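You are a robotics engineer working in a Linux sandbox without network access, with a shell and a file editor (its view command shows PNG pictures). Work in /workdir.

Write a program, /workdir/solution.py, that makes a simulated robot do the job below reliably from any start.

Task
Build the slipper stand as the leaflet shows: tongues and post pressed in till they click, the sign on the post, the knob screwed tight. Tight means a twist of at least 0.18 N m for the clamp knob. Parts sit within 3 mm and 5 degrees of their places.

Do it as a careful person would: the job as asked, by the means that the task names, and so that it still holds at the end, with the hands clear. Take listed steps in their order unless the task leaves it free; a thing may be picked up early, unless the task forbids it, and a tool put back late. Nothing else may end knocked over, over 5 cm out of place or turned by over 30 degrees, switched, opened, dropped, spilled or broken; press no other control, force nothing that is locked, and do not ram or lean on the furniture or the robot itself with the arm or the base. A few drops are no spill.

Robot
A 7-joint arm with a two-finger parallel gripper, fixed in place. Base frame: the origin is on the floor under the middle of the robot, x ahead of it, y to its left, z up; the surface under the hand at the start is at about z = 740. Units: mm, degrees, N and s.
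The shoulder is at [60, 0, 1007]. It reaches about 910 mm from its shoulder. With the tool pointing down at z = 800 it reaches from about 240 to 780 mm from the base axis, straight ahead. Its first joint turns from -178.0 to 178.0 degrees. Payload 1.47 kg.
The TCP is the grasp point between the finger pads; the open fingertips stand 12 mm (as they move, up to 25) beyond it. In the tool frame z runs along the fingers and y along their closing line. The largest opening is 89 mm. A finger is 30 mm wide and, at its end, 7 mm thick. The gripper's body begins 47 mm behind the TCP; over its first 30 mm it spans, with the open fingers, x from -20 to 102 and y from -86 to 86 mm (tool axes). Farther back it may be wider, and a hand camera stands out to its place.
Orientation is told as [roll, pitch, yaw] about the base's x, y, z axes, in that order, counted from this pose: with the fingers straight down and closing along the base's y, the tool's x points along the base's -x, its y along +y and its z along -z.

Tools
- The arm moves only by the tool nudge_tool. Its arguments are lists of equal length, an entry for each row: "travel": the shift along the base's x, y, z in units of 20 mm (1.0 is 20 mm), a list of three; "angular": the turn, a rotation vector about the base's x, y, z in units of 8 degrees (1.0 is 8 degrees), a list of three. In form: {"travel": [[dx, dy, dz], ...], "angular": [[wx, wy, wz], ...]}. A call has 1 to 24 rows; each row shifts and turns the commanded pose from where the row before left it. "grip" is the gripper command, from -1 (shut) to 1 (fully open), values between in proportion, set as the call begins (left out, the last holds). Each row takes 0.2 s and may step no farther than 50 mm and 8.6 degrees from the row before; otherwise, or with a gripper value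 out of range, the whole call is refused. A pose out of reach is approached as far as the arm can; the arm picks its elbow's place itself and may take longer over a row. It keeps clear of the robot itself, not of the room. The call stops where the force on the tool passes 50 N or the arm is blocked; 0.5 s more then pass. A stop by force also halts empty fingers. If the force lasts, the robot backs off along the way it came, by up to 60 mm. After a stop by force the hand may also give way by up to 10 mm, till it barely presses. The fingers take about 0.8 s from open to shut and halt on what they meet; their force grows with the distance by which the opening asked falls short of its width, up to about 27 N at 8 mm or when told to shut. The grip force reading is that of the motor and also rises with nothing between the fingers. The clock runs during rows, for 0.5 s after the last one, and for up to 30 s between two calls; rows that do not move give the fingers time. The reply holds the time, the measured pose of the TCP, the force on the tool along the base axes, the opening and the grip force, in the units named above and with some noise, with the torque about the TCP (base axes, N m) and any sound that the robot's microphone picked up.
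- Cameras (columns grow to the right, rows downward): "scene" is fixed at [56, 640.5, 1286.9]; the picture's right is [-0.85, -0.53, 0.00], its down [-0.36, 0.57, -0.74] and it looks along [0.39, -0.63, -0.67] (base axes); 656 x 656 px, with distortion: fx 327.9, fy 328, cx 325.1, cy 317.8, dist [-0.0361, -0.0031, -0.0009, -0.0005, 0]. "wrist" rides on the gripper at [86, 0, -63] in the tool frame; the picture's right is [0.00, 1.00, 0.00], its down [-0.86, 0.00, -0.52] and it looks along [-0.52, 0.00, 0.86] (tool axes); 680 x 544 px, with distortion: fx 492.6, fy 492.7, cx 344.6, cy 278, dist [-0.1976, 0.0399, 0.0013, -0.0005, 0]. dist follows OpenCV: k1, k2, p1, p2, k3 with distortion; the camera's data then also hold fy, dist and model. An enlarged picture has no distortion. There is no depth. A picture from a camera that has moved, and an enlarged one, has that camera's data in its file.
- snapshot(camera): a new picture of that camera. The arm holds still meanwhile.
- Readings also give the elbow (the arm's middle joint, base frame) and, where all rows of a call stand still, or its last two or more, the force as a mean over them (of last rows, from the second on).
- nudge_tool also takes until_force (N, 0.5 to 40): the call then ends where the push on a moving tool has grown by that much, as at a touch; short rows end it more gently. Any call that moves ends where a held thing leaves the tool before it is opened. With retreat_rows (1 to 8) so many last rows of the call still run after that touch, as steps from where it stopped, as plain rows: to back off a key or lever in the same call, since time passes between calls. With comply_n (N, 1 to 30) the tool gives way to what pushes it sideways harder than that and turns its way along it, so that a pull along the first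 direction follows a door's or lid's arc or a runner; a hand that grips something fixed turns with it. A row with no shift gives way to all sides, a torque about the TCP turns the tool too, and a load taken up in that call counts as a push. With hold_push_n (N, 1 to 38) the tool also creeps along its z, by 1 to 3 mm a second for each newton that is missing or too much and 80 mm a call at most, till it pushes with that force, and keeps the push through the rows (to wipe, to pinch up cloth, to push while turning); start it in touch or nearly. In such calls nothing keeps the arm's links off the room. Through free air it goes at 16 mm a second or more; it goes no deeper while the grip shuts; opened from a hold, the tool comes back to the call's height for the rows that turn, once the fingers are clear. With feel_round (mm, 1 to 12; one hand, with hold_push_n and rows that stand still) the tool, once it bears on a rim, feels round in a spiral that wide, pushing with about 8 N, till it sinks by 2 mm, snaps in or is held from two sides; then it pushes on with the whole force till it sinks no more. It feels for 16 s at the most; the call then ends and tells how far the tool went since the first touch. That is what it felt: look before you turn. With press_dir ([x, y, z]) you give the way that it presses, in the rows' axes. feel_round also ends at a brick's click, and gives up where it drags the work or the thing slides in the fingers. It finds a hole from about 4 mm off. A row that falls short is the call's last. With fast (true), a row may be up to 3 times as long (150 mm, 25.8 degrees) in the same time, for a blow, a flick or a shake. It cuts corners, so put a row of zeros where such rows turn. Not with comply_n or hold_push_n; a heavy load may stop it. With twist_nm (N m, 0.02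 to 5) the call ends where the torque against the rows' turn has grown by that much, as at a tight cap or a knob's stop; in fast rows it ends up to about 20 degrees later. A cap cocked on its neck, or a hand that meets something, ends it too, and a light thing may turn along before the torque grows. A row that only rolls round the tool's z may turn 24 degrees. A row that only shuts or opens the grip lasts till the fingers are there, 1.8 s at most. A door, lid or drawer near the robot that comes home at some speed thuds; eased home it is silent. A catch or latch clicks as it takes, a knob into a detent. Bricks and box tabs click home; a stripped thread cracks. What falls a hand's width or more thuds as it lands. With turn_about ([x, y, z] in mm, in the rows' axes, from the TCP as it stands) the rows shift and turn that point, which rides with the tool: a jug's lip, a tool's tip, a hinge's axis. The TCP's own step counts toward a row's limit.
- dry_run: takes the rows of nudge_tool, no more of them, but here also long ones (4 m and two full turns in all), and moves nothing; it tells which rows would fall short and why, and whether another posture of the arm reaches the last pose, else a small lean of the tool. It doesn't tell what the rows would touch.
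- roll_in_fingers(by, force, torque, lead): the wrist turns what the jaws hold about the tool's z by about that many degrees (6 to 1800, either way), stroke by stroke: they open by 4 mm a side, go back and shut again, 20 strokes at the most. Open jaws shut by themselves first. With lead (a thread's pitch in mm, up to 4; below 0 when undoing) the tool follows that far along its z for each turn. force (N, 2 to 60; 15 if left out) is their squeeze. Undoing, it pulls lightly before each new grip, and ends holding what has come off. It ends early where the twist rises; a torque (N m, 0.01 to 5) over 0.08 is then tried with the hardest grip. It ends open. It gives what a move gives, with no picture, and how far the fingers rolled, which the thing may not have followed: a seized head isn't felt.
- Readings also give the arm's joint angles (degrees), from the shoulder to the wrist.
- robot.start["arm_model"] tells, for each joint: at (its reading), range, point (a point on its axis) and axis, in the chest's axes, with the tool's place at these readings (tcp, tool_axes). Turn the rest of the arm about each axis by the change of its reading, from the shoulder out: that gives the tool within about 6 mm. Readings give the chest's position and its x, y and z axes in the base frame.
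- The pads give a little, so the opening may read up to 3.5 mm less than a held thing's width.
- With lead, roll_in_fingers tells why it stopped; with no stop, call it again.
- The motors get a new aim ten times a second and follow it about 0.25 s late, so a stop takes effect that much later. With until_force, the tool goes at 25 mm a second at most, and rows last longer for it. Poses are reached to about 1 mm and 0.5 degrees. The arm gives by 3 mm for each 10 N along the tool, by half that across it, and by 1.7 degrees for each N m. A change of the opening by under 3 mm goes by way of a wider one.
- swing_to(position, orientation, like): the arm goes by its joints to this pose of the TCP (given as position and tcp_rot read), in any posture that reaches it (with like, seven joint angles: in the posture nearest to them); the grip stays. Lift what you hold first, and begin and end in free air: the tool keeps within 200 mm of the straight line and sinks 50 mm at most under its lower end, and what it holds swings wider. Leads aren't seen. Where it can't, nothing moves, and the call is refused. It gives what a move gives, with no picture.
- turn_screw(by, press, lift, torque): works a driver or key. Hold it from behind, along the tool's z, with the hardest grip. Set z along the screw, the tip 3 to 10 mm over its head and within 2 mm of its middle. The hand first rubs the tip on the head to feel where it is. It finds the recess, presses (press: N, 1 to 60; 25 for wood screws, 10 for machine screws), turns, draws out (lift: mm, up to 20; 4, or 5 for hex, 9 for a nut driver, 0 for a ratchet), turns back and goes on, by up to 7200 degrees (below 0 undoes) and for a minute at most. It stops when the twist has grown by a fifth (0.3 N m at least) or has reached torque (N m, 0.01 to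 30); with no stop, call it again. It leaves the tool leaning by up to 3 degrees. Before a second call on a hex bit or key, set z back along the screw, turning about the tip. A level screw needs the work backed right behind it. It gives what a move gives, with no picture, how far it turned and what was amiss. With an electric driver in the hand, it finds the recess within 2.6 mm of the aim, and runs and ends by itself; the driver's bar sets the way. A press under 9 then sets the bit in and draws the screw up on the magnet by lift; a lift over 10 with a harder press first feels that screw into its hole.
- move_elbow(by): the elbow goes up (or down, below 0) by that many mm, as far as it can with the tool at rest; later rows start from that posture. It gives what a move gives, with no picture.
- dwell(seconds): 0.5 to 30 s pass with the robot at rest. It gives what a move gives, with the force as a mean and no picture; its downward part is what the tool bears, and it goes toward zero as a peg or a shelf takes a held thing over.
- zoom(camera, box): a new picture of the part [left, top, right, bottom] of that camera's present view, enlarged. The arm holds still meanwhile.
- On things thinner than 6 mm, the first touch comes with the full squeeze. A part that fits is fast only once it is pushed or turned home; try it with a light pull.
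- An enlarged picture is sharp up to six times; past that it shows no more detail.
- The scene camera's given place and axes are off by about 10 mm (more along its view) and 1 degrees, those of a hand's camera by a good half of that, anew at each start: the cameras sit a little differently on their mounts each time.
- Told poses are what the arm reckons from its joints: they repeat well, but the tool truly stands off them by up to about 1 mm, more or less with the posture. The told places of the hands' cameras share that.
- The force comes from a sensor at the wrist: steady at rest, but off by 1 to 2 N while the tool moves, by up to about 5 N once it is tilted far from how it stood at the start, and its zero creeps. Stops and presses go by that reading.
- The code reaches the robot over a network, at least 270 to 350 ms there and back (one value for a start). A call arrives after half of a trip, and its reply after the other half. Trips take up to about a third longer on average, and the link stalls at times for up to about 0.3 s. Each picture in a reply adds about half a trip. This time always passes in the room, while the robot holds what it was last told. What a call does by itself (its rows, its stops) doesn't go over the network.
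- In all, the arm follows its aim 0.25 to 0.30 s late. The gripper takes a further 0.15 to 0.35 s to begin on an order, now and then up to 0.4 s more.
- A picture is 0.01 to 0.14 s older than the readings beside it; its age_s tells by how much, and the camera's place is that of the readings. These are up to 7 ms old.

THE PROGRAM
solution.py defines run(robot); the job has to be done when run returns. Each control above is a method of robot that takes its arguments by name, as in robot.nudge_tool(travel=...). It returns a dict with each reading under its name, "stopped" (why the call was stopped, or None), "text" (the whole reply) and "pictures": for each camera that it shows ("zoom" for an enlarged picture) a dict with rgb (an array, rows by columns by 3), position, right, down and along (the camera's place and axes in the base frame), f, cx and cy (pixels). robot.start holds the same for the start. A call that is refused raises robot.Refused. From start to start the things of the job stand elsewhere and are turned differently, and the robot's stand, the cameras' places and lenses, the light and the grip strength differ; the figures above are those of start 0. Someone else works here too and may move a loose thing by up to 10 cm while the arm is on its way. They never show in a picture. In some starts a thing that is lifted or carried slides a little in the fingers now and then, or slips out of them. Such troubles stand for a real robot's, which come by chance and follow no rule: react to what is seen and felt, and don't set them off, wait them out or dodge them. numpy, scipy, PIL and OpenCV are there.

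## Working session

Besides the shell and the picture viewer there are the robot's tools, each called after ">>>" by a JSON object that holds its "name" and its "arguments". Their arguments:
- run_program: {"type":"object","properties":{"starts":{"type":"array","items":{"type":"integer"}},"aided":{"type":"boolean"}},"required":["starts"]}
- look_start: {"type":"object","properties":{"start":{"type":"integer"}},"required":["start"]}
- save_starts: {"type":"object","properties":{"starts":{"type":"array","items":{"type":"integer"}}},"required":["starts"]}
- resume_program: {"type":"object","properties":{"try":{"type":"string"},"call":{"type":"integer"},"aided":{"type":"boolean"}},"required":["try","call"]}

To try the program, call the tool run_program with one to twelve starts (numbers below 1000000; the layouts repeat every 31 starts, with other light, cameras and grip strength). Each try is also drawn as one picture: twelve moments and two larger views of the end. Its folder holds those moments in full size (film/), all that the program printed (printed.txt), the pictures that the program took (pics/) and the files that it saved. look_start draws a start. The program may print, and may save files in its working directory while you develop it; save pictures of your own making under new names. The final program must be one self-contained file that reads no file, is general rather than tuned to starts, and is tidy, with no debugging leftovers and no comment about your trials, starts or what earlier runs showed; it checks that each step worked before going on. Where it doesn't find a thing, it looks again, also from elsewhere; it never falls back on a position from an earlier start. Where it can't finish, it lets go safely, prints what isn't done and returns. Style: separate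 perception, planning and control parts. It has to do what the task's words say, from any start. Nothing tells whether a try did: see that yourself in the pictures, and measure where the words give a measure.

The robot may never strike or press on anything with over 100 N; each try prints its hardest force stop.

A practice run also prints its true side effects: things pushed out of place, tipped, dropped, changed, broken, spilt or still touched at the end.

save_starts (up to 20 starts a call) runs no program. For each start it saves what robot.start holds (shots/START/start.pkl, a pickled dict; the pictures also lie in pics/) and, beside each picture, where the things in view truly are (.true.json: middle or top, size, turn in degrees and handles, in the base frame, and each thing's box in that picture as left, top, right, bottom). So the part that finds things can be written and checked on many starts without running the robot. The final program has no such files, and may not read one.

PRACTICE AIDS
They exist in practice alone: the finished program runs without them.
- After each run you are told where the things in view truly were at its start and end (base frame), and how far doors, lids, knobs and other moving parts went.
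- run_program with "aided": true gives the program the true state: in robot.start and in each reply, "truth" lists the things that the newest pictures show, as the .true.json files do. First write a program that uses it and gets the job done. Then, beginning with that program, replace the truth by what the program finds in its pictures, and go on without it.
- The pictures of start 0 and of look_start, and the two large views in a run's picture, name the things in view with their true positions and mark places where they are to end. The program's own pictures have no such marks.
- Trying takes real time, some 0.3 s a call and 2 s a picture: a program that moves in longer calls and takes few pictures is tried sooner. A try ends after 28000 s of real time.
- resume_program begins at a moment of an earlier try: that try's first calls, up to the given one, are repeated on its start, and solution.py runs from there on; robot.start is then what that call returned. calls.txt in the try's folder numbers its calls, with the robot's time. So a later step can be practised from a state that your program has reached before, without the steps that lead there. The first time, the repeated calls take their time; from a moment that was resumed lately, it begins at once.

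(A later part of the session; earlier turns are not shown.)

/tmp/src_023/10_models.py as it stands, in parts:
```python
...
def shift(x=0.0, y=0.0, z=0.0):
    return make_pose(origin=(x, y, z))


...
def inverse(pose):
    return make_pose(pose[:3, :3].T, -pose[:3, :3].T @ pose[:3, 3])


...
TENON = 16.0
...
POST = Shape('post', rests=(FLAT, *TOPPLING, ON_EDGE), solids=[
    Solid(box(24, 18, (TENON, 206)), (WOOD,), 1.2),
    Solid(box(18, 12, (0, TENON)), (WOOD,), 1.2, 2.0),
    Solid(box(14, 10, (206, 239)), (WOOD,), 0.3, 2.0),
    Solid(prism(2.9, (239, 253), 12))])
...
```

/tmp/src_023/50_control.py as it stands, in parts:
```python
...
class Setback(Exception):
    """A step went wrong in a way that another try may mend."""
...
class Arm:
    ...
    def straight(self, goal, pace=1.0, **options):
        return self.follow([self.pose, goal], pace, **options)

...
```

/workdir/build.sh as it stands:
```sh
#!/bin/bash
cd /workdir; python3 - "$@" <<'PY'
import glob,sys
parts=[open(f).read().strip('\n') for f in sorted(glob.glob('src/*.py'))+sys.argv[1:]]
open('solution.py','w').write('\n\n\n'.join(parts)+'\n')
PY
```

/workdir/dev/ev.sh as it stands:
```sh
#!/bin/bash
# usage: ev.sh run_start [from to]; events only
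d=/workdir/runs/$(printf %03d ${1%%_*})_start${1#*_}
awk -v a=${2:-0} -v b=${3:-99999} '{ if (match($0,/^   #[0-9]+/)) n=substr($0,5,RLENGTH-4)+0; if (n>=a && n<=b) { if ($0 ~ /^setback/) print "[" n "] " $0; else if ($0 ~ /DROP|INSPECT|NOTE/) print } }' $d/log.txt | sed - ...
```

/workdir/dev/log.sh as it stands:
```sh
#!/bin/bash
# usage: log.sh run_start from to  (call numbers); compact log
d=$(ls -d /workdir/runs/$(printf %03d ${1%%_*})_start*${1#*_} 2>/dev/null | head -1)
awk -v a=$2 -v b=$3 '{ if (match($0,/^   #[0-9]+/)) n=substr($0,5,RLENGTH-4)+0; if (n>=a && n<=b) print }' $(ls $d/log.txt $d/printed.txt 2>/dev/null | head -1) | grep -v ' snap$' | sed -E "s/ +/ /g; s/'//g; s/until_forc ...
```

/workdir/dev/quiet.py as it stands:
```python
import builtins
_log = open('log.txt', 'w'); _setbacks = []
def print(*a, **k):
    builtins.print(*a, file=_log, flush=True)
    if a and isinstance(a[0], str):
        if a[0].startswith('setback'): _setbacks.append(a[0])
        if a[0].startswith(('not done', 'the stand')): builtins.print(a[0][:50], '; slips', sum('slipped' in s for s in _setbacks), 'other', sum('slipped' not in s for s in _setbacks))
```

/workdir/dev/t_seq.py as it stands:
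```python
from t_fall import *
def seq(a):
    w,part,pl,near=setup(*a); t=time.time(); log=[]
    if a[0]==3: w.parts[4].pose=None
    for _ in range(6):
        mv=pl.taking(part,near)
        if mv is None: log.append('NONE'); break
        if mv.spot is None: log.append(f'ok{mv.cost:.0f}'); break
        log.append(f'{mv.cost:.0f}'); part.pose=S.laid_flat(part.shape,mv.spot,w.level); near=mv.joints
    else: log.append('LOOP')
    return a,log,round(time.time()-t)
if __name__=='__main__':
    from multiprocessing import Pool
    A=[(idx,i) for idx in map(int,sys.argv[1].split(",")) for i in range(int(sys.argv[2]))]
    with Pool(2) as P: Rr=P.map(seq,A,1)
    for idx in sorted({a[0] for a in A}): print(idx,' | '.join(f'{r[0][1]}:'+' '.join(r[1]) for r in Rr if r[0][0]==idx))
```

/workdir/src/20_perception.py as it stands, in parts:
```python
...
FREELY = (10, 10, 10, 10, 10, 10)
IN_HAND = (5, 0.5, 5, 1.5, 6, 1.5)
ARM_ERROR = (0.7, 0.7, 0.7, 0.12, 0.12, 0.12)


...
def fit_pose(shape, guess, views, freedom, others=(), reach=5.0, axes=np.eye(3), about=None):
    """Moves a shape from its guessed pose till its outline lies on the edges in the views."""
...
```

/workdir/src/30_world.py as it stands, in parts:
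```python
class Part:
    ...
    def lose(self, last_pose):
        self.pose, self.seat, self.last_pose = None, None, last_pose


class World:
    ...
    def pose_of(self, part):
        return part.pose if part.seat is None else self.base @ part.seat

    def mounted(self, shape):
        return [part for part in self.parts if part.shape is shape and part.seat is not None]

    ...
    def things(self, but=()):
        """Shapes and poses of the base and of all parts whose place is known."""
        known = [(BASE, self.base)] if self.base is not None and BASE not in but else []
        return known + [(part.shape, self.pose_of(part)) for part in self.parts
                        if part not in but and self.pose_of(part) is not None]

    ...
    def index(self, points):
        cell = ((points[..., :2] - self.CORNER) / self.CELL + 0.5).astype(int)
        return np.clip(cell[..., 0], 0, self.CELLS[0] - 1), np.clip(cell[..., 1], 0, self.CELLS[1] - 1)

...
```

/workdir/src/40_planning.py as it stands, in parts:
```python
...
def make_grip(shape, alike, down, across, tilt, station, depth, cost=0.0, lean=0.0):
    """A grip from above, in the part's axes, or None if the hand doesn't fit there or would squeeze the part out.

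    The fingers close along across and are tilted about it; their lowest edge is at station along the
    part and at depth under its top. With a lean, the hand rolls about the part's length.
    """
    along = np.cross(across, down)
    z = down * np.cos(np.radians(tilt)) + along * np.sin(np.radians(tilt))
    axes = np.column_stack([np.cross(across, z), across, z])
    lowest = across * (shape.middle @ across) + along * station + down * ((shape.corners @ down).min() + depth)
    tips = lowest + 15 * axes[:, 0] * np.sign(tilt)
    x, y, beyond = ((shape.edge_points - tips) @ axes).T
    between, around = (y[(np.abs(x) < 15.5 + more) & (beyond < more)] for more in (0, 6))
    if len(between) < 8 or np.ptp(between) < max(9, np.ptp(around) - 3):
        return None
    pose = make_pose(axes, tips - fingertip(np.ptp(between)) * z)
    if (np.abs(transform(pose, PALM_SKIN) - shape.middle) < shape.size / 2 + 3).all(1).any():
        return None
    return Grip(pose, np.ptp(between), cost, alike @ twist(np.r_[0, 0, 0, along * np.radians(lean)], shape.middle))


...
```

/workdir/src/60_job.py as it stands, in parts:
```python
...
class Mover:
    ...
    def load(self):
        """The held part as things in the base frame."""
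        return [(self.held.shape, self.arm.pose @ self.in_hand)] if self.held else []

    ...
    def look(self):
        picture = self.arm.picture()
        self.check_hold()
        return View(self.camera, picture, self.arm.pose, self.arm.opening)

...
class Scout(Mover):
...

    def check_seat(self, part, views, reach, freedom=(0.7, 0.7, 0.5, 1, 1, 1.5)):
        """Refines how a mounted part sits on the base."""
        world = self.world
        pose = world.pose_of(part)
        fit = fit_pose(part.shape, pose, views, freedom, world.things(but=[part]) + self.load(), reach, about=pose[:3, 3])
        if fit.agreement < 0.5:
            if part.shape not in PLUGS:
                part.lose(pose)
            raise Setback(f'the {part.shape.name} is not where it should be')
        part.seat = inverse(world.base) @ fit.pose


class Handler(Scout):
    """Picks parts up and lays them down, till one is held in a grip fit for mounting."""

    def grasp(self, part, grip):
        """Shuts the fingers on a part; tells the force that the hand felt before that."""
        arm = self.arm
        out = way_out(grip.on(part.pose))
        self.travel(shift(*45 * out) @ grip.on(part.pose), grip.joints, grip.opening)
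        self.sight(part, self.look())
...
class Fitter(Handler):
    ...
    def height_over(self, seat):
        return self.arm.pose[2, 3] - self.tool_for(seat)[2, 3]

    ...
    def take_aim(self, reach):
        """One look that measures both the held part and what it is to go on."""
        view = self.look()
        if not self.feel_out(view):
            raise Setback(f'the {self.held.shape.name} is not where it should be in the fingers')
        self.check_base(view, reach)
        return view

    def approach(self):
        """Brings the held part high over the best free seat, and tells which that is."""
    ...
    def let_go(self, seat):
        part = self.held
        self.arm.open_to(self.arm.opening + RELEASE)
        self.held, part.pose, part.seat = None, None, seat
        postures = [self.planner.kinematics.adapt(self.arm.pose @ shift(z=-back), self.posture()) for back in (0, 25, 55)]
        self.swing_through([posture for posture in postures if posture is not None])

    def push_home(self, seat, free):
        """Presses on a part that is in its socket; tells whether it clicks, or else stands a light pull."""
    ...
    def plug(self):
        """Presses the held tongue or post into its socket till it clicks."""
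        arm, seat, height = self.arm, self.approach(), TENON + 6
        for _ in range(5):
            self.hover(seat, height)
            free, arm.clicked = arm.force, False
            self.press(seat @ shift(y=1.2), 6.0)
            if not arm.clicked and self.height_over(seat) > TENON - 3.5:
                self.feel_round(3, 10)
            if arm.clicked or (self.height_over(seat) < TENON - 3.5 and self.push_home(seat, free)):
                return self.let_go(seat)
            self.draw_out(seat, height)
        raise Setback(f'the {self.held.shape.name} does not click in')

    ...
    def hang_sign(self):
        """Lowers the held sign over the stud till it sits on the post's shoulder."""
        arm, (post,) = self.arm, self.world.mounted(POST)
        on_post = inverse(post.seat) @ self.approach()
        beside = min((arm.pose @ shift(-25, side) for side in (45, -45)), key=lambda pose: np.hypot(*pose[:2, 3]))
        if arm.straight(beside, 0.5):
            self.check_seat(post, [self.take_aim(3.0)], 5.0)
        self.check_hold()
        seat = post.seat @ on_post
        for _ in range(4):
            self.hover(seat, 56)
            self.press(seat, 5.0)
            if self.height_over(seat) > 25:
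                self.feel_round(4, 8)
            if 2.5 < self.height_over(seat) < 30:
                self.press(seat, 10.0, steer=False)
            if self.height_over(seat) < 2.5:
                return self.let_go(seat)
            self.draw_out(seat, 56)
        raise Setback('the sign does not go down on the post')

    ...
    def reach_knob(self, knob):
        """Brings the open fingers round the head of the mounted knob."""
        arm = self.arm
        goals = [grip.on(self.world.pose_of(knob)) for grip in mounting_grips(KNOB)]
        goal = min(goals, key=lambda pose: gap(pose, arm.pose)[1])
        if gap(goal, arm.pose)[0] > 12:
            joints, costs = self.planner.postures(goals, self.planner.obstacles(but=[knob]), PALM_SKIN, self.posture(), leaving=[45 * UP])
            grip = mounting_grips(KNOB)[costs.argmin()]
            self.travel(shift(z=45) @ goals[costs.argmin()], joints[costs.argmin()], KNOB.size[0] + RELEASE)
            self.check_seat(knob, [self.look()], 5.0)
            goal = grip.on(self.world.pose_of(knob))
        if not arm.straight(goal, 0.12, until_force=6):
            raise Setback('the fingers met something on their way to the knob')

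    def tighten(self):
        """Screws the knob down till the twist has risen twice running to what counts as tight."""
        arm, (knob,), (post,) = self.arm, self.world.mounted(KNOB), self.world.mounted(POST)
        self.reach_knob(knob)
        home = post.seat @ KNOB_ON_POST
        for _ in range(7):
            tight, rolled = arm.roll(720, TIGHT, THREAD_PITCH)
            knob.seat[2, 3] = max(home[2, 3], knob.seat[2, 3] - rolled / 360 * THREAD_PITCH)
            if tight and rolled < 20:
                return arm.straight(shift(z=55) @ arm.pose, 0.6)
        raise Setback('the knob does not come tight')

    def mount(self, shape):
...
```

View /workdir/runs/028_start1023/film.png

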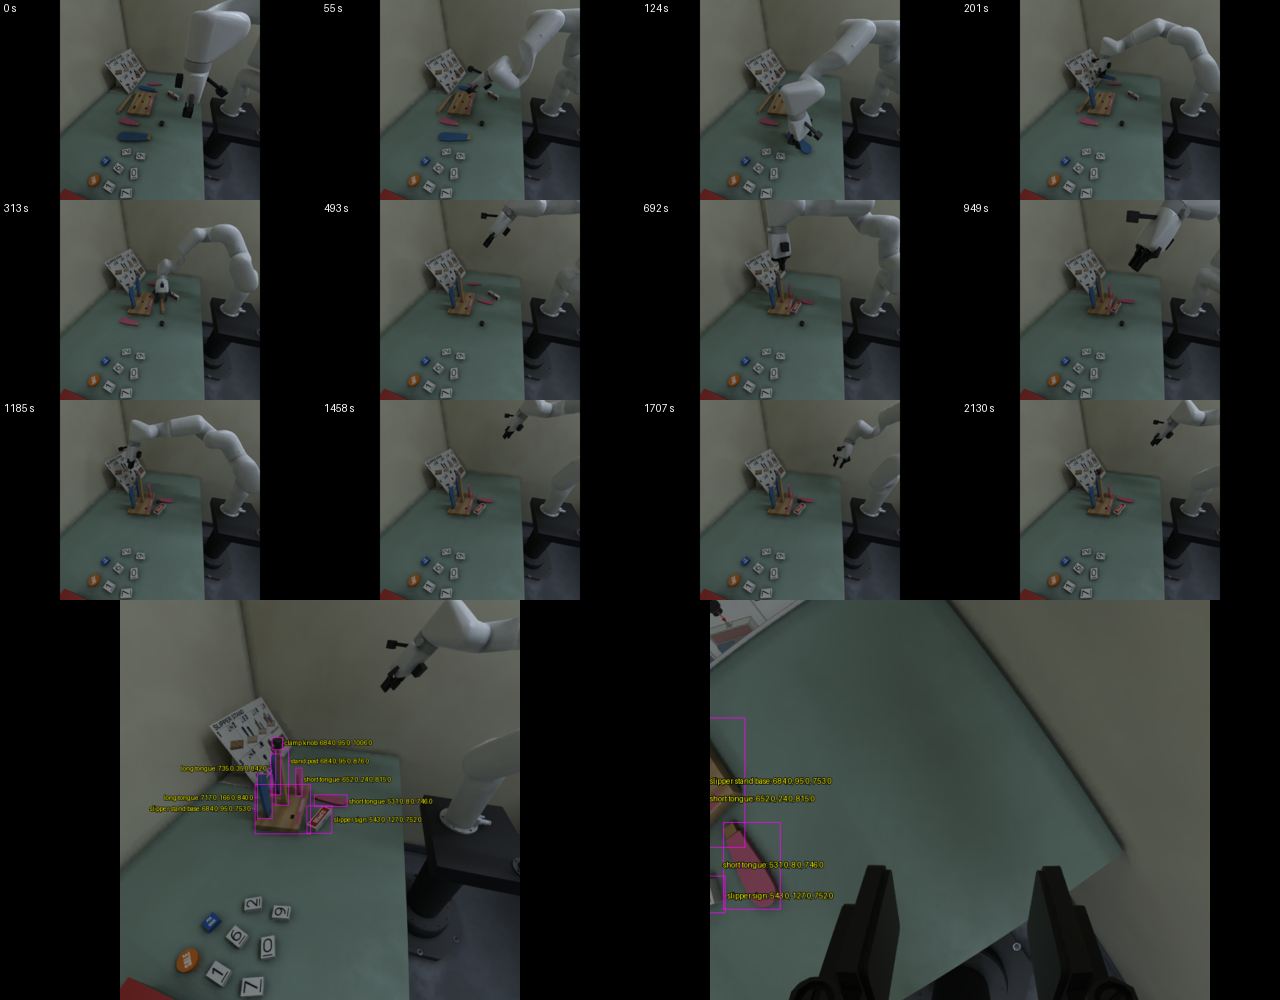

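```bash
cd /workdir; dev/log.sh 28_1023 669 682 200; dev/log.sh 28_1023 712 724 200 | tail -9; dev/log.sh 28_1023 756 767 200 | tail -9; dev/log.sh 28_1023 848 875 200 | grep -v swing0
```

```text
 inspect 11.0s (knob, array([519., 57., 754.]), True, array([556.83, 46.65, 749.54, 88.82, 53.34, 142.34]), array([568.5, 53. , 753.9]))
 INSPECT 669 knob True at [569. 53. 754.] true ([567.0, 54.0, 754.0], 73, 1.8) tilt 72 up [0.79 0.52 0.31]
 taking 7.1s (array([ 8.05, -29.78, 14. , -89.44, 11.77, -11.77]), np.float64(37.0), np.float64(25.01), array([ 538.42, -161.67, 755.12, -85.15, -34.4 , 34.4 ]))
 #670 swing0 [548.8, 38.0, 1011.2] [0.2, 31.0, -153.6] force: [0.2, 0.1, -0.7] w: 0.0 q: [-7.1, -15.0, 7.9, 135.6, 27.1, 33.5, -44.7] 
 #671 n1 {grip: -0.16} [548.8, 38.1, 1009.9] [0.2, 31.0, -153.6] mf: [0.27, -0.08, -0.67] w: 36.8 q: [-7.0, -14.9, 7.9, 135.7, 27.2, 33.3, -44.8] 
 #672 swing0 [518.5, 81.0, 929.0] [-3.8, 7.0, 174.6] force: [-0.4, -0.5, -0.4] w: 36.8 q: [0.4, -3.5, 8.8, 129.5, 3.4, 46.3, 12.2] 
 #673 swing0 [497.0, 75.4, 874.3] [16.8, 10.5, 142.5] force: [-0.5, -0.2, -0.2] w: 36.8 q: [16.1, 7.8, 1.7, 123.6, -21.4, 58.8, 69.7] 
 #674 swing0 [516.3, 56.9, 862.6] [11.1, 46.2, 110.4] force: [-1.5, 0.3, -0.7] w: 36.8 q: [28.1, 19.1, -1.8, 117.4, -45.6, 71.5, 126.8] 
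 #675 swing0 [576.0, 63.1, 827.3] [11.4, 46.1, 110.5] force: [-1.7, 0.7, -0.4] w: 36.8 q: [26.7, 32.2, -3.1, 103.9, -45.6, 70.4, 124.6] 
 fit sight knob d [ 0.38 -0.61 0.05 1.47 0.97 0.57] seen 1.00 agree 0.81
 #677 n4 [573.5, 65.5, 812.9] [10.7, 46.7, 112.2] mf: [-1.71, 0.26, -0.56] w: 36.8 q: [27.3, 32.6, -3.2, 106.1, -47.9, 67.7, 126.4] 
 #678 n9 {uf: 5} [569.5, 63.5, 783.6] [10.6, 46.2, 112.1] mf: [-1.63, 0.02, -0.63] w: 36.8 q: [27.1, 35.3, -3.5, 106.9, -48.6, 64.7, 128.7] 
 #679 n1 {grip: -1.0} [569.9, 64.6, 785.7] [10.4, 46.2, 112.0] mf: [-2.33, 0.82, 2.04] w: 17.6 q: [27.1, 35.1, -3.5, 106.8, -48.5, 64.9, 128.6] 
 #680 n1 {grip: -0.16} [570.0, 64.6, 786.0] [10.6, 46.2, 112.1] mf: [-1.48, 0.38, -0.1] w: 37.6 q: [27.2, 35.1, -3.5, 106.7, -48.4, 65.0, 128.5] 
 #681 n6 [575.0, 64.4, 828.2] [10.5, 46.3, 112.0] mf: [-1.57, 0.18, -0.34] w: 37.6 q: [27.3, 30.8, -3.4, 106.1, -47.1, 68.5, 124.7] 
setback while mounting the knob: the fingers missed the knob
== recover at call 681
 #682 n8 {uf: 15} [575.1, 65.0, 888.6] [10.5, 46.3, 112.0] mf: [-1.9, 0.11, -0.32] w: 37.6 q: [27.7, 24.6, -3.3, 105.2, -45.5, 73.8, 119.8] 
 fit sight knob d [ 0.29 0.61 0.06 -0.17 0.07 0.06] seen 1.00 agree 0.72
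 #719 n4 [570.5, 61.9, 812.9] [10.8, 49.0, 116.8] mf: [-1.55, 0.45, -0.8] w: 54.4 q: [28.7, 30.9, -4.2, 110.2, -52.7, 65.2, 127.6] 
 #720 n10 {uf: 5} [568.3, 61.8, 782.8] [10.9, 49.5, 116.9] mf: [-1.71, 0.13, -0.48] w: 54.4 q: [29.1, 34.7, -4.6, 109.9, -53.9, 63.3, 130.7] 
 #721 n1 {grip: -1.0} [569.0, 63.2, 784.6] [10.6, 49.5, 116.7] mf: [-1.59, 0.76, 1.09] w: 18.1 q: [29.1, 34.5, -4.6, 109.8, -53.9, 63.4, 130.8] 
 #722 n1 {grip: 0.21} [569.0, 63.2, 784.9] [10.9, 49.5, 116.9] mf: [-1.46, 0.05, -0.57] w: 53.5 q: [29.1, 34.5, -4.5, 109.7, -53.7, 63.6, 130.6] 
 #723 n6 [573.0, 63.5, 827.2] [11.4, 49.4, 117.3] mf: [-1.42, 0.36, -0.3] w: 53.5 q: [29.2, 29.9, -4.4, 109.4, -52.1, 66.9, 126.1] 
setback while mounting the knob: the fingers missed the knob
== recover at call 723
 #724 n8 {uf: 15} [573.2, 63.1, 887.1] [11.4, 49.4, 117.3] mf: [-1.42, 0.2, -0.67] w: 53.5 q: [29.5, 23.4, -4.2, 109.0, -50.4, 71.8, 120.7] 
 fit sight knob d [-0.15 0.25 -0.13 0.88 0.72 0.39] seen 1.00 agree 0.86
 #762 n4 [564.2, 66.5, 810.0] [-10.9, 6.2, -53.1] mf: [0.29, -0.4, -0.62] w: 43.7 q: [5.2, 27.8, 2.7, 104.7, -1.4, 60.0, -119.0] 
 #763 n9 {uf: 5} [561.8, 63.5, 780.1] [-10.9, 6.2, -52.6] mf: [-0.17, 0.01, -0.2] w: 43.7 q: [4.8, 30.4, 2.7, 106.2, -1.9, 55.9, -119.5] 
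 #764 n1 {grip: -1.0} [561.3, 64.1, 781.6] [-10.8, 5.9, -52.5] mf: [0.55, 0.68, 1.11] w: 17.2 q: [5.0, 30.0, 2.7, 106.6, -2.1, 55.7, -119.2] 
 #765 n1 {grip: -0.00} [561.5, 63.6, 779.8] [-11.1, 6.0, -52.6] mf: [0.36, 0.22, 0.93] w: 44.1 q: [5.0, 30.5, 2.7, 106.2, -2.1, 56.0, -119.1] 
 #766 n6 [568.6, 69.2, 823.9] [-11.1, 6.0, -52.6] mf: [0.02, 0.01, -0.31] w: 44.1 q: [5.1, 27.4, 3.2, 102.9, -2.0, 62.4, -118.8] 
setback while mounting the knob: the fingers missed the knob
== recover at call 766
 #767 n8 {uf: 15} [568.5, 69.0, 884.5] [-11.1, 6.0, -52.6] mf: [0.24, -0.01, -0.31] w: 44.1 q: [4.7, 22.7, 3.7, 99.3, -1.8, 70.6, -118.9] 
 inspect 10.5s (knob, array([569., 41., 754.]), True, array([ 559.98, 29.79, 749.67, -69.12, -74.14, -137.27]), array([568.1, 40.4, 753.9]))
 INSPECT 848 knob True at [568. 40. 754.] true ([567.0, 41.0, 754.0], 73, 1.2) tilt 73 up [0.72 0.63 0.3 ]
== mount knob at call 848
 taking 6.5s (array([ 0. , -29.7 , 27.67, -58.11, -58.11, -75.73]), np.float64(45.75), np.float64(23.94), array([ 561.39, -146.41, 755.12, -16.68, -118.71, 118.71]))
 fit sight knob d [ 0.95 -1.13 0.1 -0.31 -0.27 -0.13] seen 1.00 agree 0.75
 #854 n4 [560.4, 52.0, 815.2] [12.7, 32.1, -124.2] mf: [0.86, -0.05, -0.44] w: 44.1 q: [-2.2, 24.0, -12.4, 126.4, -97.0, -28.9, 40.1] 
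 #855 n9 {uf: 5} [564.6, 48.4, 786.1] [12.7, 32.1, -124.2] mf: [0.64, -0.48, -0.64] w: 44.1 q: [-4.3, 28.3, -10.6, 128.0, -86.1, -28.7, 27.6] 
 #856 n1 {grip: -1.0} [565.3, 48.7, 786.1] [12.7, 32.1, -124.1] mf: [0.65, -0.43, -0.48] w: 28.3 q: [-4.3, 28.4, -10.5, 127.8, -86.3, -28.7, 27.8] 
 #857 n8 {uf: 12} [564.8, 48.3, 815.7] [12.7, 32.1, -124.1] mf: [0.72, -0.22, -0.95] w: 28.3 q: [-2.4, 24.8, -12.6, 124.8, -98.6, -29.3, 41.8] 
 REFUSED swing_to {position: [622.43, -126.87, 857.30], orientation: [1.18, 35.14, 150.44], like: [-8.57, 16.78, -7.43, 125.63, -62.79, 8.22, 75.19]} it found no way there; nothing moved
 #859 n14 [622.4, -127.1, 857.0] [1.1, 34.9, 150.4] mf: [0.04, -0.14, -1.17] w: 28.3 q: [-8.4, 16.8, -7.6, 125.7, -61.7, 8.1, 74.2] 
 fit feel_out knob d [-1.07 -1.05 -0.23 -1.59 1.03 0.77] seen 0.63 agree 0.84
 fit feel_out knob d [-1.08 -1.06 -0.24 -1.68 1.03 0.78] seen 0.63 agree 0.84
 fit feel_out knob d [-1.02 -3.8 -1.77 -4.63 1.05 0.66] seen 0.61 agree 0.86
 fit feel_out knob d [-1.09 1.54 1.57 1.85 0.91 0.88] seen 0.63 agree 0.84
 fit feel_out knob d [-0.97 -6.83 -2.97 -8.11 0.92 0.67] seen 0.61 agree 0.88
 fit feel_out knob d [-1.1 3.92 3.62 5.85 0.93 0.91] seen 0.63 agree 0.85
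 fit feel_out knob d [ 0.86 -0.74 -0.65 -1.84 -0.82 -0.58] seen 0.59 agree 0.26
 fit feel_out knob d [ 0.13 7.22 1.23 -2.99 -0.17 -0.03] seen 0.68 agree 0.33
 #862 n10 {uf: 3.0} [554.2, -172.9, 785.4] [0.2, 15.1, 74.1] force: [-0.1, 0.4, -0.1] w: 28.3 q: [-12.2, 26.0, -2.7, 115.1, -21.3, 41.5, 107.7] STOPPED
 #863 n1 {grip: -0.00} [554.2, -172.9, 785.4] [0.2, 15.1, 74.1] mf: [0.02, 0.38, -0.41] w: 44.3 q: [-12.2, 26.0, -2.6, 115.1, -21.3, 41.5, 107.7] 
 #864 n5 [554.0, -173.2, 830.2] [0.2, 15.1, 74.1] mf: [-0.12, -0.16, -0.68] w: 44.3 q: [-12.1, 20.9, -2.3, 114.3, -19.6, 47.1, 105.3] 
 taking 7.2s (array([ 0. , 18.73, 27.07, 109.16, 109.16, -31.3 ]), np.float64(55.75), np.float64(6.68), array([ 557.53, -159.87, 740.24, -0. , -0. , -176. ]))
 #866 n1 {grip: 0.25} [553.8, -172.9, 865.4] [0.1, 15.1, 74.1] mf: [0.09, 0.21, -0.53] w: 56.5 q: [-11.9, 17.4, -2.2, 112.9, -18.5, 51.8, 103.6] 
 fit sight knob d [ 1.4 0. 2.62 -0. -2.01 -0. ] seen 1.00 agree 0.73
 #874 n4 [553.5, -174.1, 803.7] [-0.3, 57.5, -105.1] mf: [1.82, -0.71, -0.16] w: 56.5 q: [-45.2, 42.3, 7.2, 96.2, 47.0, 77.9, -139.7] 
 #875 n9 {uf: 5} [553.6, -174.4, 773.3] [0.0, 58.2, -104.8] mf: [1.98, -0.59, -0.06] w: 56.5 q: [-45.4, 46.5, 7.4, 94.7, 47.3, 76.5, -142.0] 
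```

```bash
cd /workdir; python3 - <<'E'
p='src/40_planning.py'; s=open(p).read()
s=s.replace('''    between, around = (y[(np.abs(x) < 15.5 + more) & (beyond < more)] for more in (0, 6))
    if len(between) < 8 or np.ptp(between) < max(9, np.ptp(around) - 3):
''','''    surely, between, around = (y[(np.abs(x) < 15.5 + more) & (beyond < more)] for more in (-2.5, 0, 6))
    if len(surely) < 6 or np.ptp(surely) < max(9, np.ptp(around) - 4):
''')
open(p,'w').write(s)
p='src/60_job.py'; s=open(p).read()
old=s[s.index("    def check_seat(self, part, views, reach"):s.index("class Handler")]
new='''    def refine_seat(self, part, view, reach):
        """Measures how a mounted part sits on the base; tells whether the view shows it there."""
        world = self.world
        pose = world.pose_of(part)
        fit = fit_pose(part.shape, pose, [view], SEATED, world.things(but=[part]) + self.load(), reach, about=pose[:3, 3])
        if fit.agreement > 0.5:
            part.seat = inverse(world.base) @ fit.pose
        return fit.agreement > 0.5

    def check_seat(self, part):
        """Makes sure by a look that a part which has been let go is at its seat."""
        if not self.refine_seat(part, self.look(), 5.0):
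            part.lose(self.world.pose_of(part))
            raise Setback(f'the {part.shape.name} is not where it should be')


'''
s=s.replace(old,new)
s=s.replace('''        arm, seat, height = self.arm, self.approach(), TENON + 6
''','''        arm, part, seat, height = self.arm, self.held, self.approach(), TENON + 6
''')
s=s.replace('''self.push_home(seat, free)):
                return self.let_go(seat)
''','''self.push_home(seat, free)):
                self.let_go(seat)
                return self.check_seat(part)
''')
s=s.replace("raise Setback(f'the {self.held.shape.name} does not click in')","raise Setback(f'the {part.shape.name} does not click in')")
s=s.replace("        arm, (post,) = self.arm, self.world.mounted(POST)\n","        arm, sign, (post,) = self.arm, self.held, self.world.mounted(POST)\n")
s=s.replace('''        if arm.straight(beside, 0.5):
            self.check_seat(post, [self.take_aim(3.0)], 5.0)
''','''        if arm.straight(beside, 0.5) and not self.refine_seat(post, self.take_aim(3.0), 5.0):
            raise Setback('the post is not where it should be')
''')
s=s.replace('''            if self.height_over(seat) < 2.5:
                return self.let_go(seat)
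''','''            if self.height_over(seat) < 2.5:
                self.let_go(seat)
                return self.check_seat(sign)
''')
s=s.replace("            self.check_seat(knob, [self.look()], 5.0)\n","            self.check_seat(knob)\n")
s=s.replace('''                return arm.straight(shift(z=55) @ arm.pose, 0.6)
''','''                arm.straight(shift(z=55) @ arm.pose, 0.6)
                return self.check_seat(knob)
''')
open(p,'w').write(s)
p='src/20_perception.py'; s=open(p).read()
s=s.replace('''IN_HAND = (5, 0.5, 5, 1.5, 6, 1.5)
''','''IN_HAND = (5, 0.5, 5, 1.5, 6, 1.5)
SEATED = (0.7, 0.7, 0.5, 1, 1, 1.5)
''')
open(p,'w').write(s)
E
grep -n 'check_seat\|refine_seat' src/*; ./build.sh; cd dev;  time OMP_NUM_THREADS=1 python3 t_seq.py 5,6 30
```

```text
src/60_job.py:252:    def refine_seat(self, part, view, reach):
src/60_job.py:261:    def check_seat(self, part):
src/60_job.py:263:        if not self.refine_seat(part, self.look(), 5.0):
src/60_job.py:488:                return self.check_seat(part)
src/60_job.py:508:        if arm.straight(beside, 0.5) and not self.refine_seat(post, self.take_aim(3.0), 5.0):
src/60_job.py:521:                return self.check_seat(sign)
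src/60_job.py:555:            self.check_seat(knob)
src/60_job.py:570:                return self.check_seat(knob)
5 0:NONE | 1:27 15 5 ok1 | 2:ok6 | 3:19 5 ok1 | 4:NONE | 5:NONE | 6:NONE | 7:3 ok0 | 8:ok4 | 9:5 ok0 | 10:6 ok0 | 11:21 5 ok1 | 12:19 5 ok1 | 13:NONE | 14:ok1 | 15:3 ok0 | 16:NONE | 17:NONE | 18:ok1 | 19:ok1 | 20:5 ok0 | 21:NONE | 22:16 5 ok1 | 23:6 ok0 | 24:21 5 ok1 | 25:7 ok1 | 26:2 ok0 | 27:22 5 ok0 | 28:NONE | 29:16 5 ok1
6 0:NONE | 1:NONE | 2:10 ok0 | 3:NONE | 4:16 6 ok0 | 5:19 6 ok0 | 6:23 6 ok0 | 7:3 ok0 | 8:NONE | 9:NONE | 10:10 ok0 | 11:15 6 ok0 | 12:11 ok0 | 13:NONE | 14:11 ok0 | 15:19 6 ok0 | 16:7 ok0 | 17:NONE | 18:7 ok0 | 19:NONE | 20:17 6 ok0 | 21:22 6 ok0 | 22:NONE | 23:NONE | 24:2 ok0 | 25:3 ok0 | 26:3 ok0 | 27:NONE | 28:17 6 ok0 | 29:8 ok1
real	3m11.451s
user	6m4.993s
sys	0m3.474s
```

```bash
cd /workdir; ./build.sh dev/hooks.py dev/quiet.py
```

```text
(no output)
```

>>> {"name": "run_program", "arguments": {"starts": [1012,1013,1014,1015,1016,1017,1018,1019], "aided": true}}

```text
start 1012: the program ran to its end; ended at 856 s after 329 calls; force stops 0; side effects: none; picture: runs/029_start1012/film.png
truly, at the start (base frame, mm): slipper stand base middle [502.0, 1.0, 753.0], turned -161.0 degrees; slipper sign middle [451.0, -314.0, 758.0], turned 173.0 degrees; short tongue middle [657.0, -318.0, 746.0], turned -112.0 degrees; short tongue middle [666.0, 150.0, 746.0], turned -89.0 degrees; long tongue middle [770.0, 263.0, 746.0], turned -101.0 degrees; long tongue middle [614.0, -204.0, 746.0], turned -82.0 degrees; stand post middle [729.0, -15.0, 749.0], turned 177.0 degrees; clamp knob middle [396.0, 158.0, 754.0], turned 173.0 degrees
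truly, at the end (base frame, mm): slipper stand base middle [502.0, 1.0, 753.0], turned -161.0 degrees; short tongue middle [426.0, 20.0, 815.0], turned -160.0 degrees; short tongue middle [551.0, 62.0, 815.0], turned -161.0 degrees; long tongue middle [453.0, -60.0, 840.0], turned -160.0 degrees; long tongue middle [578.0, -18.0, 840.0], turned 18.0 degrees; stand post middle [502.0, 1.0, 876.0], turned -161.0 degrees; small nine tile middle [500.0, 355.0, 749.0], turned -78.0 degrees; small zero tile middle [500.0, 430.0, 749.0], turned -155.0 degrees; small two tile middle [575.0, 355.0, 749.0], turned -65.0 degrees
the stand is built ; slips 0 other 1

start 1013: the program ran to its end; ended at 770 s after 284 calls; force stops 0; side effects: none; picture: runs/029_start1013/film.png
truly, at the start (base frame, mm): slipper stand base middle [546.0, -29.0, 753.0], turned 7.0 degrees; slipper sign middle [436.0, -233.0, 758.0], turned 59.0 degrees; short tongue middle [632.0, -292.0, 746.0], turned -65.0 degrees; short tongue middle [590.0, 115.0, 746.0], turned -93.0 degrees; long tongue middle [631.0, 268.0, 746.0], turned -92.0 degrees; long tongue middle [655.0, -188.0, 746.0], turned -94.0 degrees; stand post middle [747.0, 1.0, 749.0], turned -179.0 degrees; clamp knob middle [477.0, 158.0, 754.0], turned -70.0 degrees; small nine tile middle [500.0, 355.0, 749.0], turned -78.0 degrees; small zero tile middle [500.0, 430.0, 749.0], turned -155.0 degrees; small two tile middle [575.0, 355.0, 749.0], turned -65.0 degrees; small six tile middle [575.0, 430.0, 749.0], turned -105.0 degrees; small seven tile middle [500.0, 500.0, 749.0], turned -70.0 degrees; small one tile middle [575.0, 500.0, 749.0], turned -98.0 degrees; per sack tile middle [650.0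, 420.0, 748.0], turned -110.0 degrees; round sale tile middle [650.0, 500.0, 748.0], turned -40.0 degrees
truly, at the end (base frame, mm): slipper stand base middle [546.0, -29.0, 753.0], turned 7.0 degrees; slipper sign middle [546.0, -29.0, 974.0], turned -173.0 degrees; short tongue middle [617.0, -62.0, 815.0], turned 7.0 degrees; short tongue middle [486.0, -79.0, 815.0], turned 7.0 degrees; long tongue middle [475.0, 5.0, 840.0], turned -172.0 degrees; long tongue middle [606.0, 21.0, 840.0], turned 7.0 degrees; stand post middle [546.0, -29.0, 876.0], turned 7.0 degrees; clamp knob middle [546.0, -29.0, 1006.0], turned -120.0 degrees; small nine tile middle [500.0, 355.0, 749.0], turned -78.0 degrees; small zero tile middle [500.0, 430.0, 749.0], turned -155.0 degrees; small two tile middle [575.0, 355.0, 749.0], turned -65.0 degrees
the stand is built ; slips 0 other 0

start 1014: the program ran to its end; ended at 906 s after 356 calls; force stops 0; side effects: none; picture: runs/029_start1014/film.png
truly, at the start (base frame, mm): slipper stand base middle [513.0, -59.0, 753.0], turned -127.0 degrees; slipper sign middle [489.0, -313.0, 758.0], turned 175.0 degrees; short tongue middle [622.0, -377.0, 746.0], turned -83.0 degrees; short tongue middle [709.0, 129.0, 746.0], turned -99.0 degrees; long tongue middle [721.0, 225.0, 746.0], turned -101.0 degrees; long tongue middle [668.0, -256.0, 746.0], turned -93.0 degrees; stand post middle [722.0, -42.0, 749.0], turned 162.0 degrees; clamp knob middle [321.0, 84.0, 754.0], turned 82.0 degrees
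truly, at the end (base frame, mm): slipper stand base middle [512.0, -59.0, 753.0], turned -127.0 degrees; slipper sign middle [513.0, -60.0, 974.0], turned -127.0 degrees; short tongue middle [519.0, 19.0, 815.0], turned -125.0 degrees; short tongue middle [439.0, -87.0, 815.0], turned -127.0 degrees; long tongue middle [586.0, -32.0, 840.0], turned -127.0 degrees; long tongue middle [506.0, -137.0, 840.0], turned 52.0 degrees; stand post middle [512.0, -59.0, 876.0], turned -127.0 degrees; clamp knob middle [512.0, -59.0, 1006.0], turned 48.0 degrees; small nine tile middle [500.0, 305.0, 749.0], turned -78.0 degrees; small zero tile middle [500.0, 380.0, 749.0], turned -155.0 degrees; small two tile middle [575.0, 305.0, 749.0], turned -65.0 degrees; small seven tile middle [500.0, 450.0, 749.0], turned -70.0 degrees; small six tile middle [575.0, 380.0, 749.0], turned -105.0 degrees
the stand is built ; slips 0 other 1

start 1015: the program ran to its end; ended at 913 s after 345 calls; force stops 0; side effects: none; picture: runs/029_start1015/film.png
truly, at the start (base frame, mm): slipper stand base middle [615.0, 3.0, 753.0], turned -96.0 degrees; slipper sign middle [374.0, -205.0, 758.0], turned 132.0 degrees; short tongue middle [546.0, -321.0, 746.0], turned -79.0 degrees; short tongue middle [661.0, 174.0, 746.0], turned -95.0 degrees; long tongue middle [570.0, 258.0, 746.0], turned -92.0 degrees; long tongue middle [620.0, -194.0, 746.0], turned -93.0 degrees; stand post middle [752.0, -25.0, 749.0], turned 179.0 degrees; clamp knob middle [456.0, -19.0, 754.0], turned 16.0 degrees; small nine tile middle [500.0, 355.0, 749.0], turned -78.0 degrees; small two tile middle [575.0, 355.0, 749.0], turned -65.0 degrees; small zero tile middle [500.0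, 430.0, 749.0], turned -155.0 degrees; small six tile middle [575.0, 430.0, 749.0], turned -105.0 degrees; small seven tile middle [500.0, 500.0, 749.0], turned -70.0 degrees; per sack tile middle [650.0, 420.0, 748.0], turned -110.0 degrees; small one tile middle [575.0, 500.0, 749.0], turned -98.0 degrees
truly, at the end (base frame, mm): slipper stand base middle [615.0, 3.0, 753.0], turned -96.0 degrees; slipper sign middle [615.0, 4.0, 974.0], turned 84.0 degrees; short tongue middle [581.0, 74.0, 815.0], turned -95.0 degrees; short tongue middle [567.0, -58.0, 815.0], turned -96.0 degrees; long tongue middle [664.0, 65.0, 840.0], turned -95.0 degrees; long tongue middle [650.0, -67.0, 840.0], turned -96.0 degrees; stand post middle [615.0, 3.0, 876.0], turned -95.0 degrees; clamp knob middle [615.0, 3.0, 1006.0], turned 16.0 degrees
the stand is built ; slips 0 other 1

start 1016: the program ran to its end; ended at 1288 s after 515 calls; force stops 0; side effects: none; picture: runs/029_start1016/film.png
truly, at the start (base frame, mm): slipper stand base middle [456.0, -49.0, 753.0], turned -166.0 degrees; slipper sign middle [673.0, 24.0, 758.0], turned -86.0 degrees; short tongue middle [713.0, -257.0, 746.0], turned -97.0 degrees; short tongue middle [637.0, 161.0, 746.0], turned -111.0 degrees; long tongue middle [625.0, 329.0, 746.0], turned -94.0 degrees; long tongue middle [702.0, -161.0, 746.0], turned -94.0 degrees; stand post middle [782.0, 51.0, 749.0], turned -171.0 degrees; clamp knob middle [883.0, 104.0, 754.0], turned 66.0 degrees; small nine tile middle [550.0, 405.0, 749.0], turned -78.0 degrees; small zero tile middle [550.0, 480.0, 749.0], turned -155.0 degrees; small seven tile middle [550.0, 550.0, 749.0], turned -70.0 degrees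; small two tile middle [625.0, 405.0, 749.0], turned -65.0 degrees; small six tile middle [625.0, 480.0, 749.0], turned -105.0 degrees; small one tile middle [625.0, 550.0, 749.0], turned -98.0 degrees; per sack tile middle [700.0, 470.0, 748.0], turned -110.0 degrees
truly, at the end (base frame, mm): slipper stand base middle [456.0, -49.0, 753.0], turned -166.0 degrees; slipper sign middle [456.0, -49.0, 974.0], turned -165.0 degrees; short tongue middle [382.0, -24.0, 815.0], turned -165.0 degrees; short tongue middle [510.0, 8.0, 815.0], turned -164.0 degrees; long tongue middle [402.0, -106.0, 840.0], turned -166.0 degrees; long tongue middle [530.0, -74.0, 840.0], turned 13.0 degrees; stand post middle [456.0, -49.0, 876.0], turned -166.0 degrees; clamp knob middle [456.0, -49.0, 1006.0], turned -26.0 degrees; small nine tile middle [550.0, 405.0, 749.0], turned -78.0 degrees
the stand is built ; slips 4 other 1

start 1017: the program ran to its end; ended at 1177 s after 472 calls; force stops 0; side effects: none; picture: runs/029_start1017/film.png
truly, at the start (base frame, mm): slipper stand base middle [645.0, -202.0, 753.0], turned -89.0 degrees; slipper sign middle [480.0, -410.0, 758.0], turned 14.0 degrees; short tongue middle [599.0, -522.0, 746.0], turned -96.0 degrees; short tongue middle [728.0, -28.0, 746.0], turned -90.0 degrees; long tongue middle [695.0, 64.0, 746.0], turned -77.0 degrees; long tongue middle [656.0, -401.0, 746.0], turned -85.0 degrees; stand post middle [755.0, -211.0, 749.0], turned -180.0 degrees; clamp knob middle [487.0, -166.0, 754.0], turned 12.0 degrees; small nine tile middle [500.0, 155.0, 749.0], turned -78.0 degrees; small two tile middle [575.0, 155.0, 749.0], turned -65.0 degrees; small zero tile middle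 [500.0, 230.0, 749.0], turned -155.0 degrees; small six tile middle [575.0, 230.0, 749.0], turned -105.0 degrees; small seven tile middle [500.0, 300.0, 749.0], turned -70.0 degrees; per sack tile middle [650.0, 220.0, 748.0], turned -110.0 degrees; small one tile middle [575.0, 300.0, 749.0], turned -98.0 degrees; round sale tile middle [650.0, 300.0, 748.0], turned -40.0 degrees
truly, at the end (base frame, mm): slipper stand base middle [645.0, -202.0, 753.0], turned -89.0 degrees; slipper sign middle [645.0, -202.0, 974.0], turned 92.0 degrees; short tongue middle [602.0, -136.0, 815.0], turned -90.0 degrees; short tongue middle [604.0, -268.0, 815.0], turned -90.0 degrees; long tongue middle [688.0, -267.0, 840.0], turned -89.0 degrees; long tongue middle [686.0, -135.0, 840.0], turned -90.0 degrees; stand post middle [645.0, -202.0, 876.0], turned -89.0 degrees; small zero tile middle [500.0, 230.0, 749.0], turned -155.0 degrees; small seven tile middle [500.0, 300.0, 749.0], turned -70.0 degrees; small nine tile middle [500.0, 155.0, 749.0], turned -78.0 degrees; small six tile middle [575.0, 230.0, 749.0], turned -105.0 degrees; small one tile middle [575.0, 300.0, 749.0], turned -98.0 degrees; small two tile middle [575.0, 155.0, 749.0], turned -65.0 degrees
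the stand is built ; slips 2 other 0

start 1018: the program ran to its end; ended at 805 s after 319 calls; force stops 0; side effects: none; picture: runs/029_start1018/film.png
truly, at the start (base frame, mm): slipper stand base middle [638.0, 23.0, 753.0], turned -88.0 degrees; slipper sign middle [454.0, -27.0, 758.0], turned 143.0 degrees; short tongue middle [613.0, -281.0, 746.0], turned -101.0 degrees; short tongue middle [564.0, 214.0, 746.0], turned -72.0 degrees; long tongue middle [645.0, 332.0, 746.0], turned -85.0 degrees; long tongue middle [639.0, -149.0, 746.0], turned -85.0 degrees; stand post middle [755.0, 39.0, 749.0], turned -180.0 degrees; clamp knob middle [490.0, 115.0, 754.0], turned 114.0 degrees; small nine tile middle [500.0, 405.0, 749.0], turned -78.0 degrees; small two tile middle [575.0, 405.0, 749.0], turned -65.0 degrees; small zero tile middle [500.0, 480.0, 749.0], turned -155.0 degrees; small six tile middle [575.0, 480.0, 749.0], turned -105.0 degrees; small seven tile middle [500.0, 550.0, 749.0], turned -70.0 degrees
truly, at the end (base frame, mm): slipper stand base middle [638.0, 23.0, 753.0], turned -88.0 degrees; slipper sign middle [638.0, 23.0, 974.0], turned 92.0 degrees; short tongue middle [598.0, -44.0, 815.0], turned -89.0 degrees; short tongue middle [594.0, 88.0, 815.0], turned -90.0 degrees; long tongue middle [682.0, -41.0, 840.0], turned -89.0 degrees; long tongue middle [678.0, 91.0, 840.0], turned -89.0 degrees; stand post middle [638.0, 23.0, 876.0], turned -88.0 degrees; clamp knob middle [638.0, 23.0, 1006.0], turned 81.0 degrees
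the stand is built ; slips 0 other 0

start 1019: the program ran to its end; ended at 944 s after 368 calls; force stops 0; side effects: none; picture: runs/029_start1019/film.png
truly, at the start (base frame, mm): slipper stand base middle [422.0, -158.0, 753.0], turned 159.0 degrees; slipper sign middle [526.0, -366.0, 758.0], turned -28.0 degrees; short tongue middle [699.0, -315.0, 746.0], turned -54.0 degrees; short tongue middle [625.0, 153.0, 746.0], turned -105.0 degrees; long tongue middle [764.0, 247.0, 746.0], turned -87.0 degrees; long tongue middle [675.0, -196.0, 746.0], turned -85.0 degrees; stand post middle [658.0, -20.0, 749.0], turned -150.0 degrees; clamp knob middle [554.0, 271.0, 754.0], turned -64.0 degrees; small nine tile middle [500.0, 355.0, 749.0], turned -78.0 degrees; small two tile middle [575.0, 355.0, 749.0], turned -65.0 degrees; small zero tile middle [500.0, 430.0, 749.0], turned -155.0 degrees; small six tile middle [575.0, 430.0, 749.0], turned -105.0 degrees
truly, at the end (base frame, mm): slipper stand base middle [422.0, -158.0, 753.0], turned 159.0 degrees; slipper sign middle [422.0, -158.0, 974.0], turned -22.0 degrees; short tongue middle [376.0, -95.0, 815.0], turned 158.0 degrees; short tongue middle [499.0, -143.0, 815.0], turned 157.0 degrees; long tongue middle [345.0, -173.0, 840.0], turned -21.0 degrees; long tongue middle [468.0, -222.0, 840.0], turned 158.0 degrees; stand post middle [422.0, -158.0, 876.0], turned 158.0 degrees; clamp knob middle [422.0, -158.0, 1006.0], turned -148.0 degrees; small nine tile middle [500.0, 355.0, 749.0], turned -78.0 degrees; small zero tile middle [500.0, 430.0, 749.0], turned -155.0 degrees; small two tile middle [575.0, 355.0, 749.0], turned -65.0 degrees
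the stand is built ; slips 1 other 1
```

```bash
cd /workdir; for k in 1012 1013 1014 1015 1016 1017 1018 1019; do echo "-- $k"; dev/ev.sh 29_$k; done; cat runs/029*/log.txt | grep 'fit refine_seat' | sed -E 's/ +/ /g' | awk '{n=$3; a[n]=a[n]" "$NF"/"$(NF-2)} END{for(k in a) print k,a[k]}'; cat runs/029*/log.txt | grep -c "until_force': 6.0}"; cat runs/029*/log.txt | grep "until_force': 6.0}" | grep -c snap;  cat runs/029*/log.txt | grep -c feel_round; cat runs/023*/log.txt | grep -c "until_force': 6.0}"; cat runs/023*/log.txt | grep "until_force': 6.0}" | grep -c snap;  cat runs/023*/log.txt | grep -c feel_round
```

```text
-- 1012
[95] the long is no longer where it was
 I 127 long True at [502 298 746.] true ([503, 300, 746], 90, 2.5) tilt 90 up [-0 -1 -0.]
-- 1013
-- 1014
[242] the sign is no longer where it was
 I 267 sign False at [ 842 -132 777.] true ([517, -355, 758], 0, 394.8) tilt
 I 279 sign False at [ 789 -197 798.] true ([517, -355, 758], 0, 317.1) tilt
 I 291 sign True at [ 515 -356 757.] true ([517, -355, 758], 0, 2.0) tilt 0 up [-0 -0 1.]
-- 1015
[204] the short is no longer where it was
 I 239 short True at [631 243 747.] true ([631, 243, 746], 90, 0.9) tilt 90 up [ 0 -1 -0.]
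-- 1016
[40] the long slipped
 I 71 long True at [ 706 -180 747.] true ([708, -180, 746], 90, 2.2) tilt 90 up [ 0 -1 -0.]
[147] the long slipped
 I 180 long True at [455 146 747.] true ([456, 146, 746], 90, 1.7) tilt 90 up [ 0 -1 0.]
[191] the long slipped
 I 220 long True at [506 157 747.] true ([508, 157, 746], 90, 2.0) tilt 90 up [ 0 -1 -0.]
[224] the long is no longer where it was
 I 258 long True at [465 224 747.] true ([467, 224, 746], 90, 2.0) tilt 90 up [ 0 -1 0.]
[374] the short slipped
 I 404 short True at [ 660 -243 747.] true ([661, -243, 746], 90, 1.6) tilt 90 up [-0 1 0.]
-- 1017
[146] the post slipped
 I 176 post True at [521 -37 751.] true ([518, -37, 749], 90, 3.7) tilt 90 up [-0 -1 0.]
[188] the post slipped
 I 219 post True at [544 -69 754.] true ([542, -68, 752], 90, 3.3) tilt 90 up [ 1 -0 -0.]
 I 248 post True at [449 -21 754.] true ([447, -21, 752], 90, 3.4) tilt 90 up [-1 0 -0.]
 I 280 post True at [475 -31 751.] true ([472, -31, 749], 90, 3.7) tilt 90 up [-0 1 0.]
-- 1018
-- 1019
[79] the long slipped
 I 111 long True at [769 250 746.] true ([768, 251, 746], 90, 1.3) tilt 90 up [ 0 -1 -0.]
[239] the short is no longer where it was
 I 274 short True at [ 722 -232 746.] true ([721, -231, 746], 90, 1.6) tilt 90 up [ 0 1 -0.]
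short  0.99/0.68 0.98/0.68 0.99/0.68 0.99/0.68 1.00/0.68 0.93/0.68 0.99/0.68 1.00/0.66 0.97/0.66 0.99/0.66 0.99/0.68 1.00/0.67 1.00/0.68 0.99/0.66 0.98/0.66 0.99/0.68
long  1.00/0.72 0.99/0.72 1.00/0.71 1.00/0.71 0.97/0.72 0.97/0.71 0.99/0.72 1.00/0.71 1.00/0.72 1.00/0.72 1.00/0.71 1.00/0.72 1.00/0.71 1.00/0.71 1.00/0.71 1.00/0.72
knob  0.92/0.81 0.82/0.83 0.90/0.83 0.95/0.81 1.00/0.81 0.90/0.81 0.84/0.81 0.92/0.79
post  0.97/0.61 0.84/0.66 0.98/0.59 0.56/0.65 0.94/0.61 0.87/0.72 0.95/0.54 0.88/0.91 0.89/0.60 0.71/0.91 0.91/0.61 0.69/0.77 0.92/0.60 0.91/0.91 0.95/0.60 0.62/0.91
sign  0.99/0.97 1.00/0.97 0.98/0.97 0.99/0.96 0.99/0.97 0.98/0.97 0.98/0.97 1.00/0.97
40
14
19
40
23
15
```

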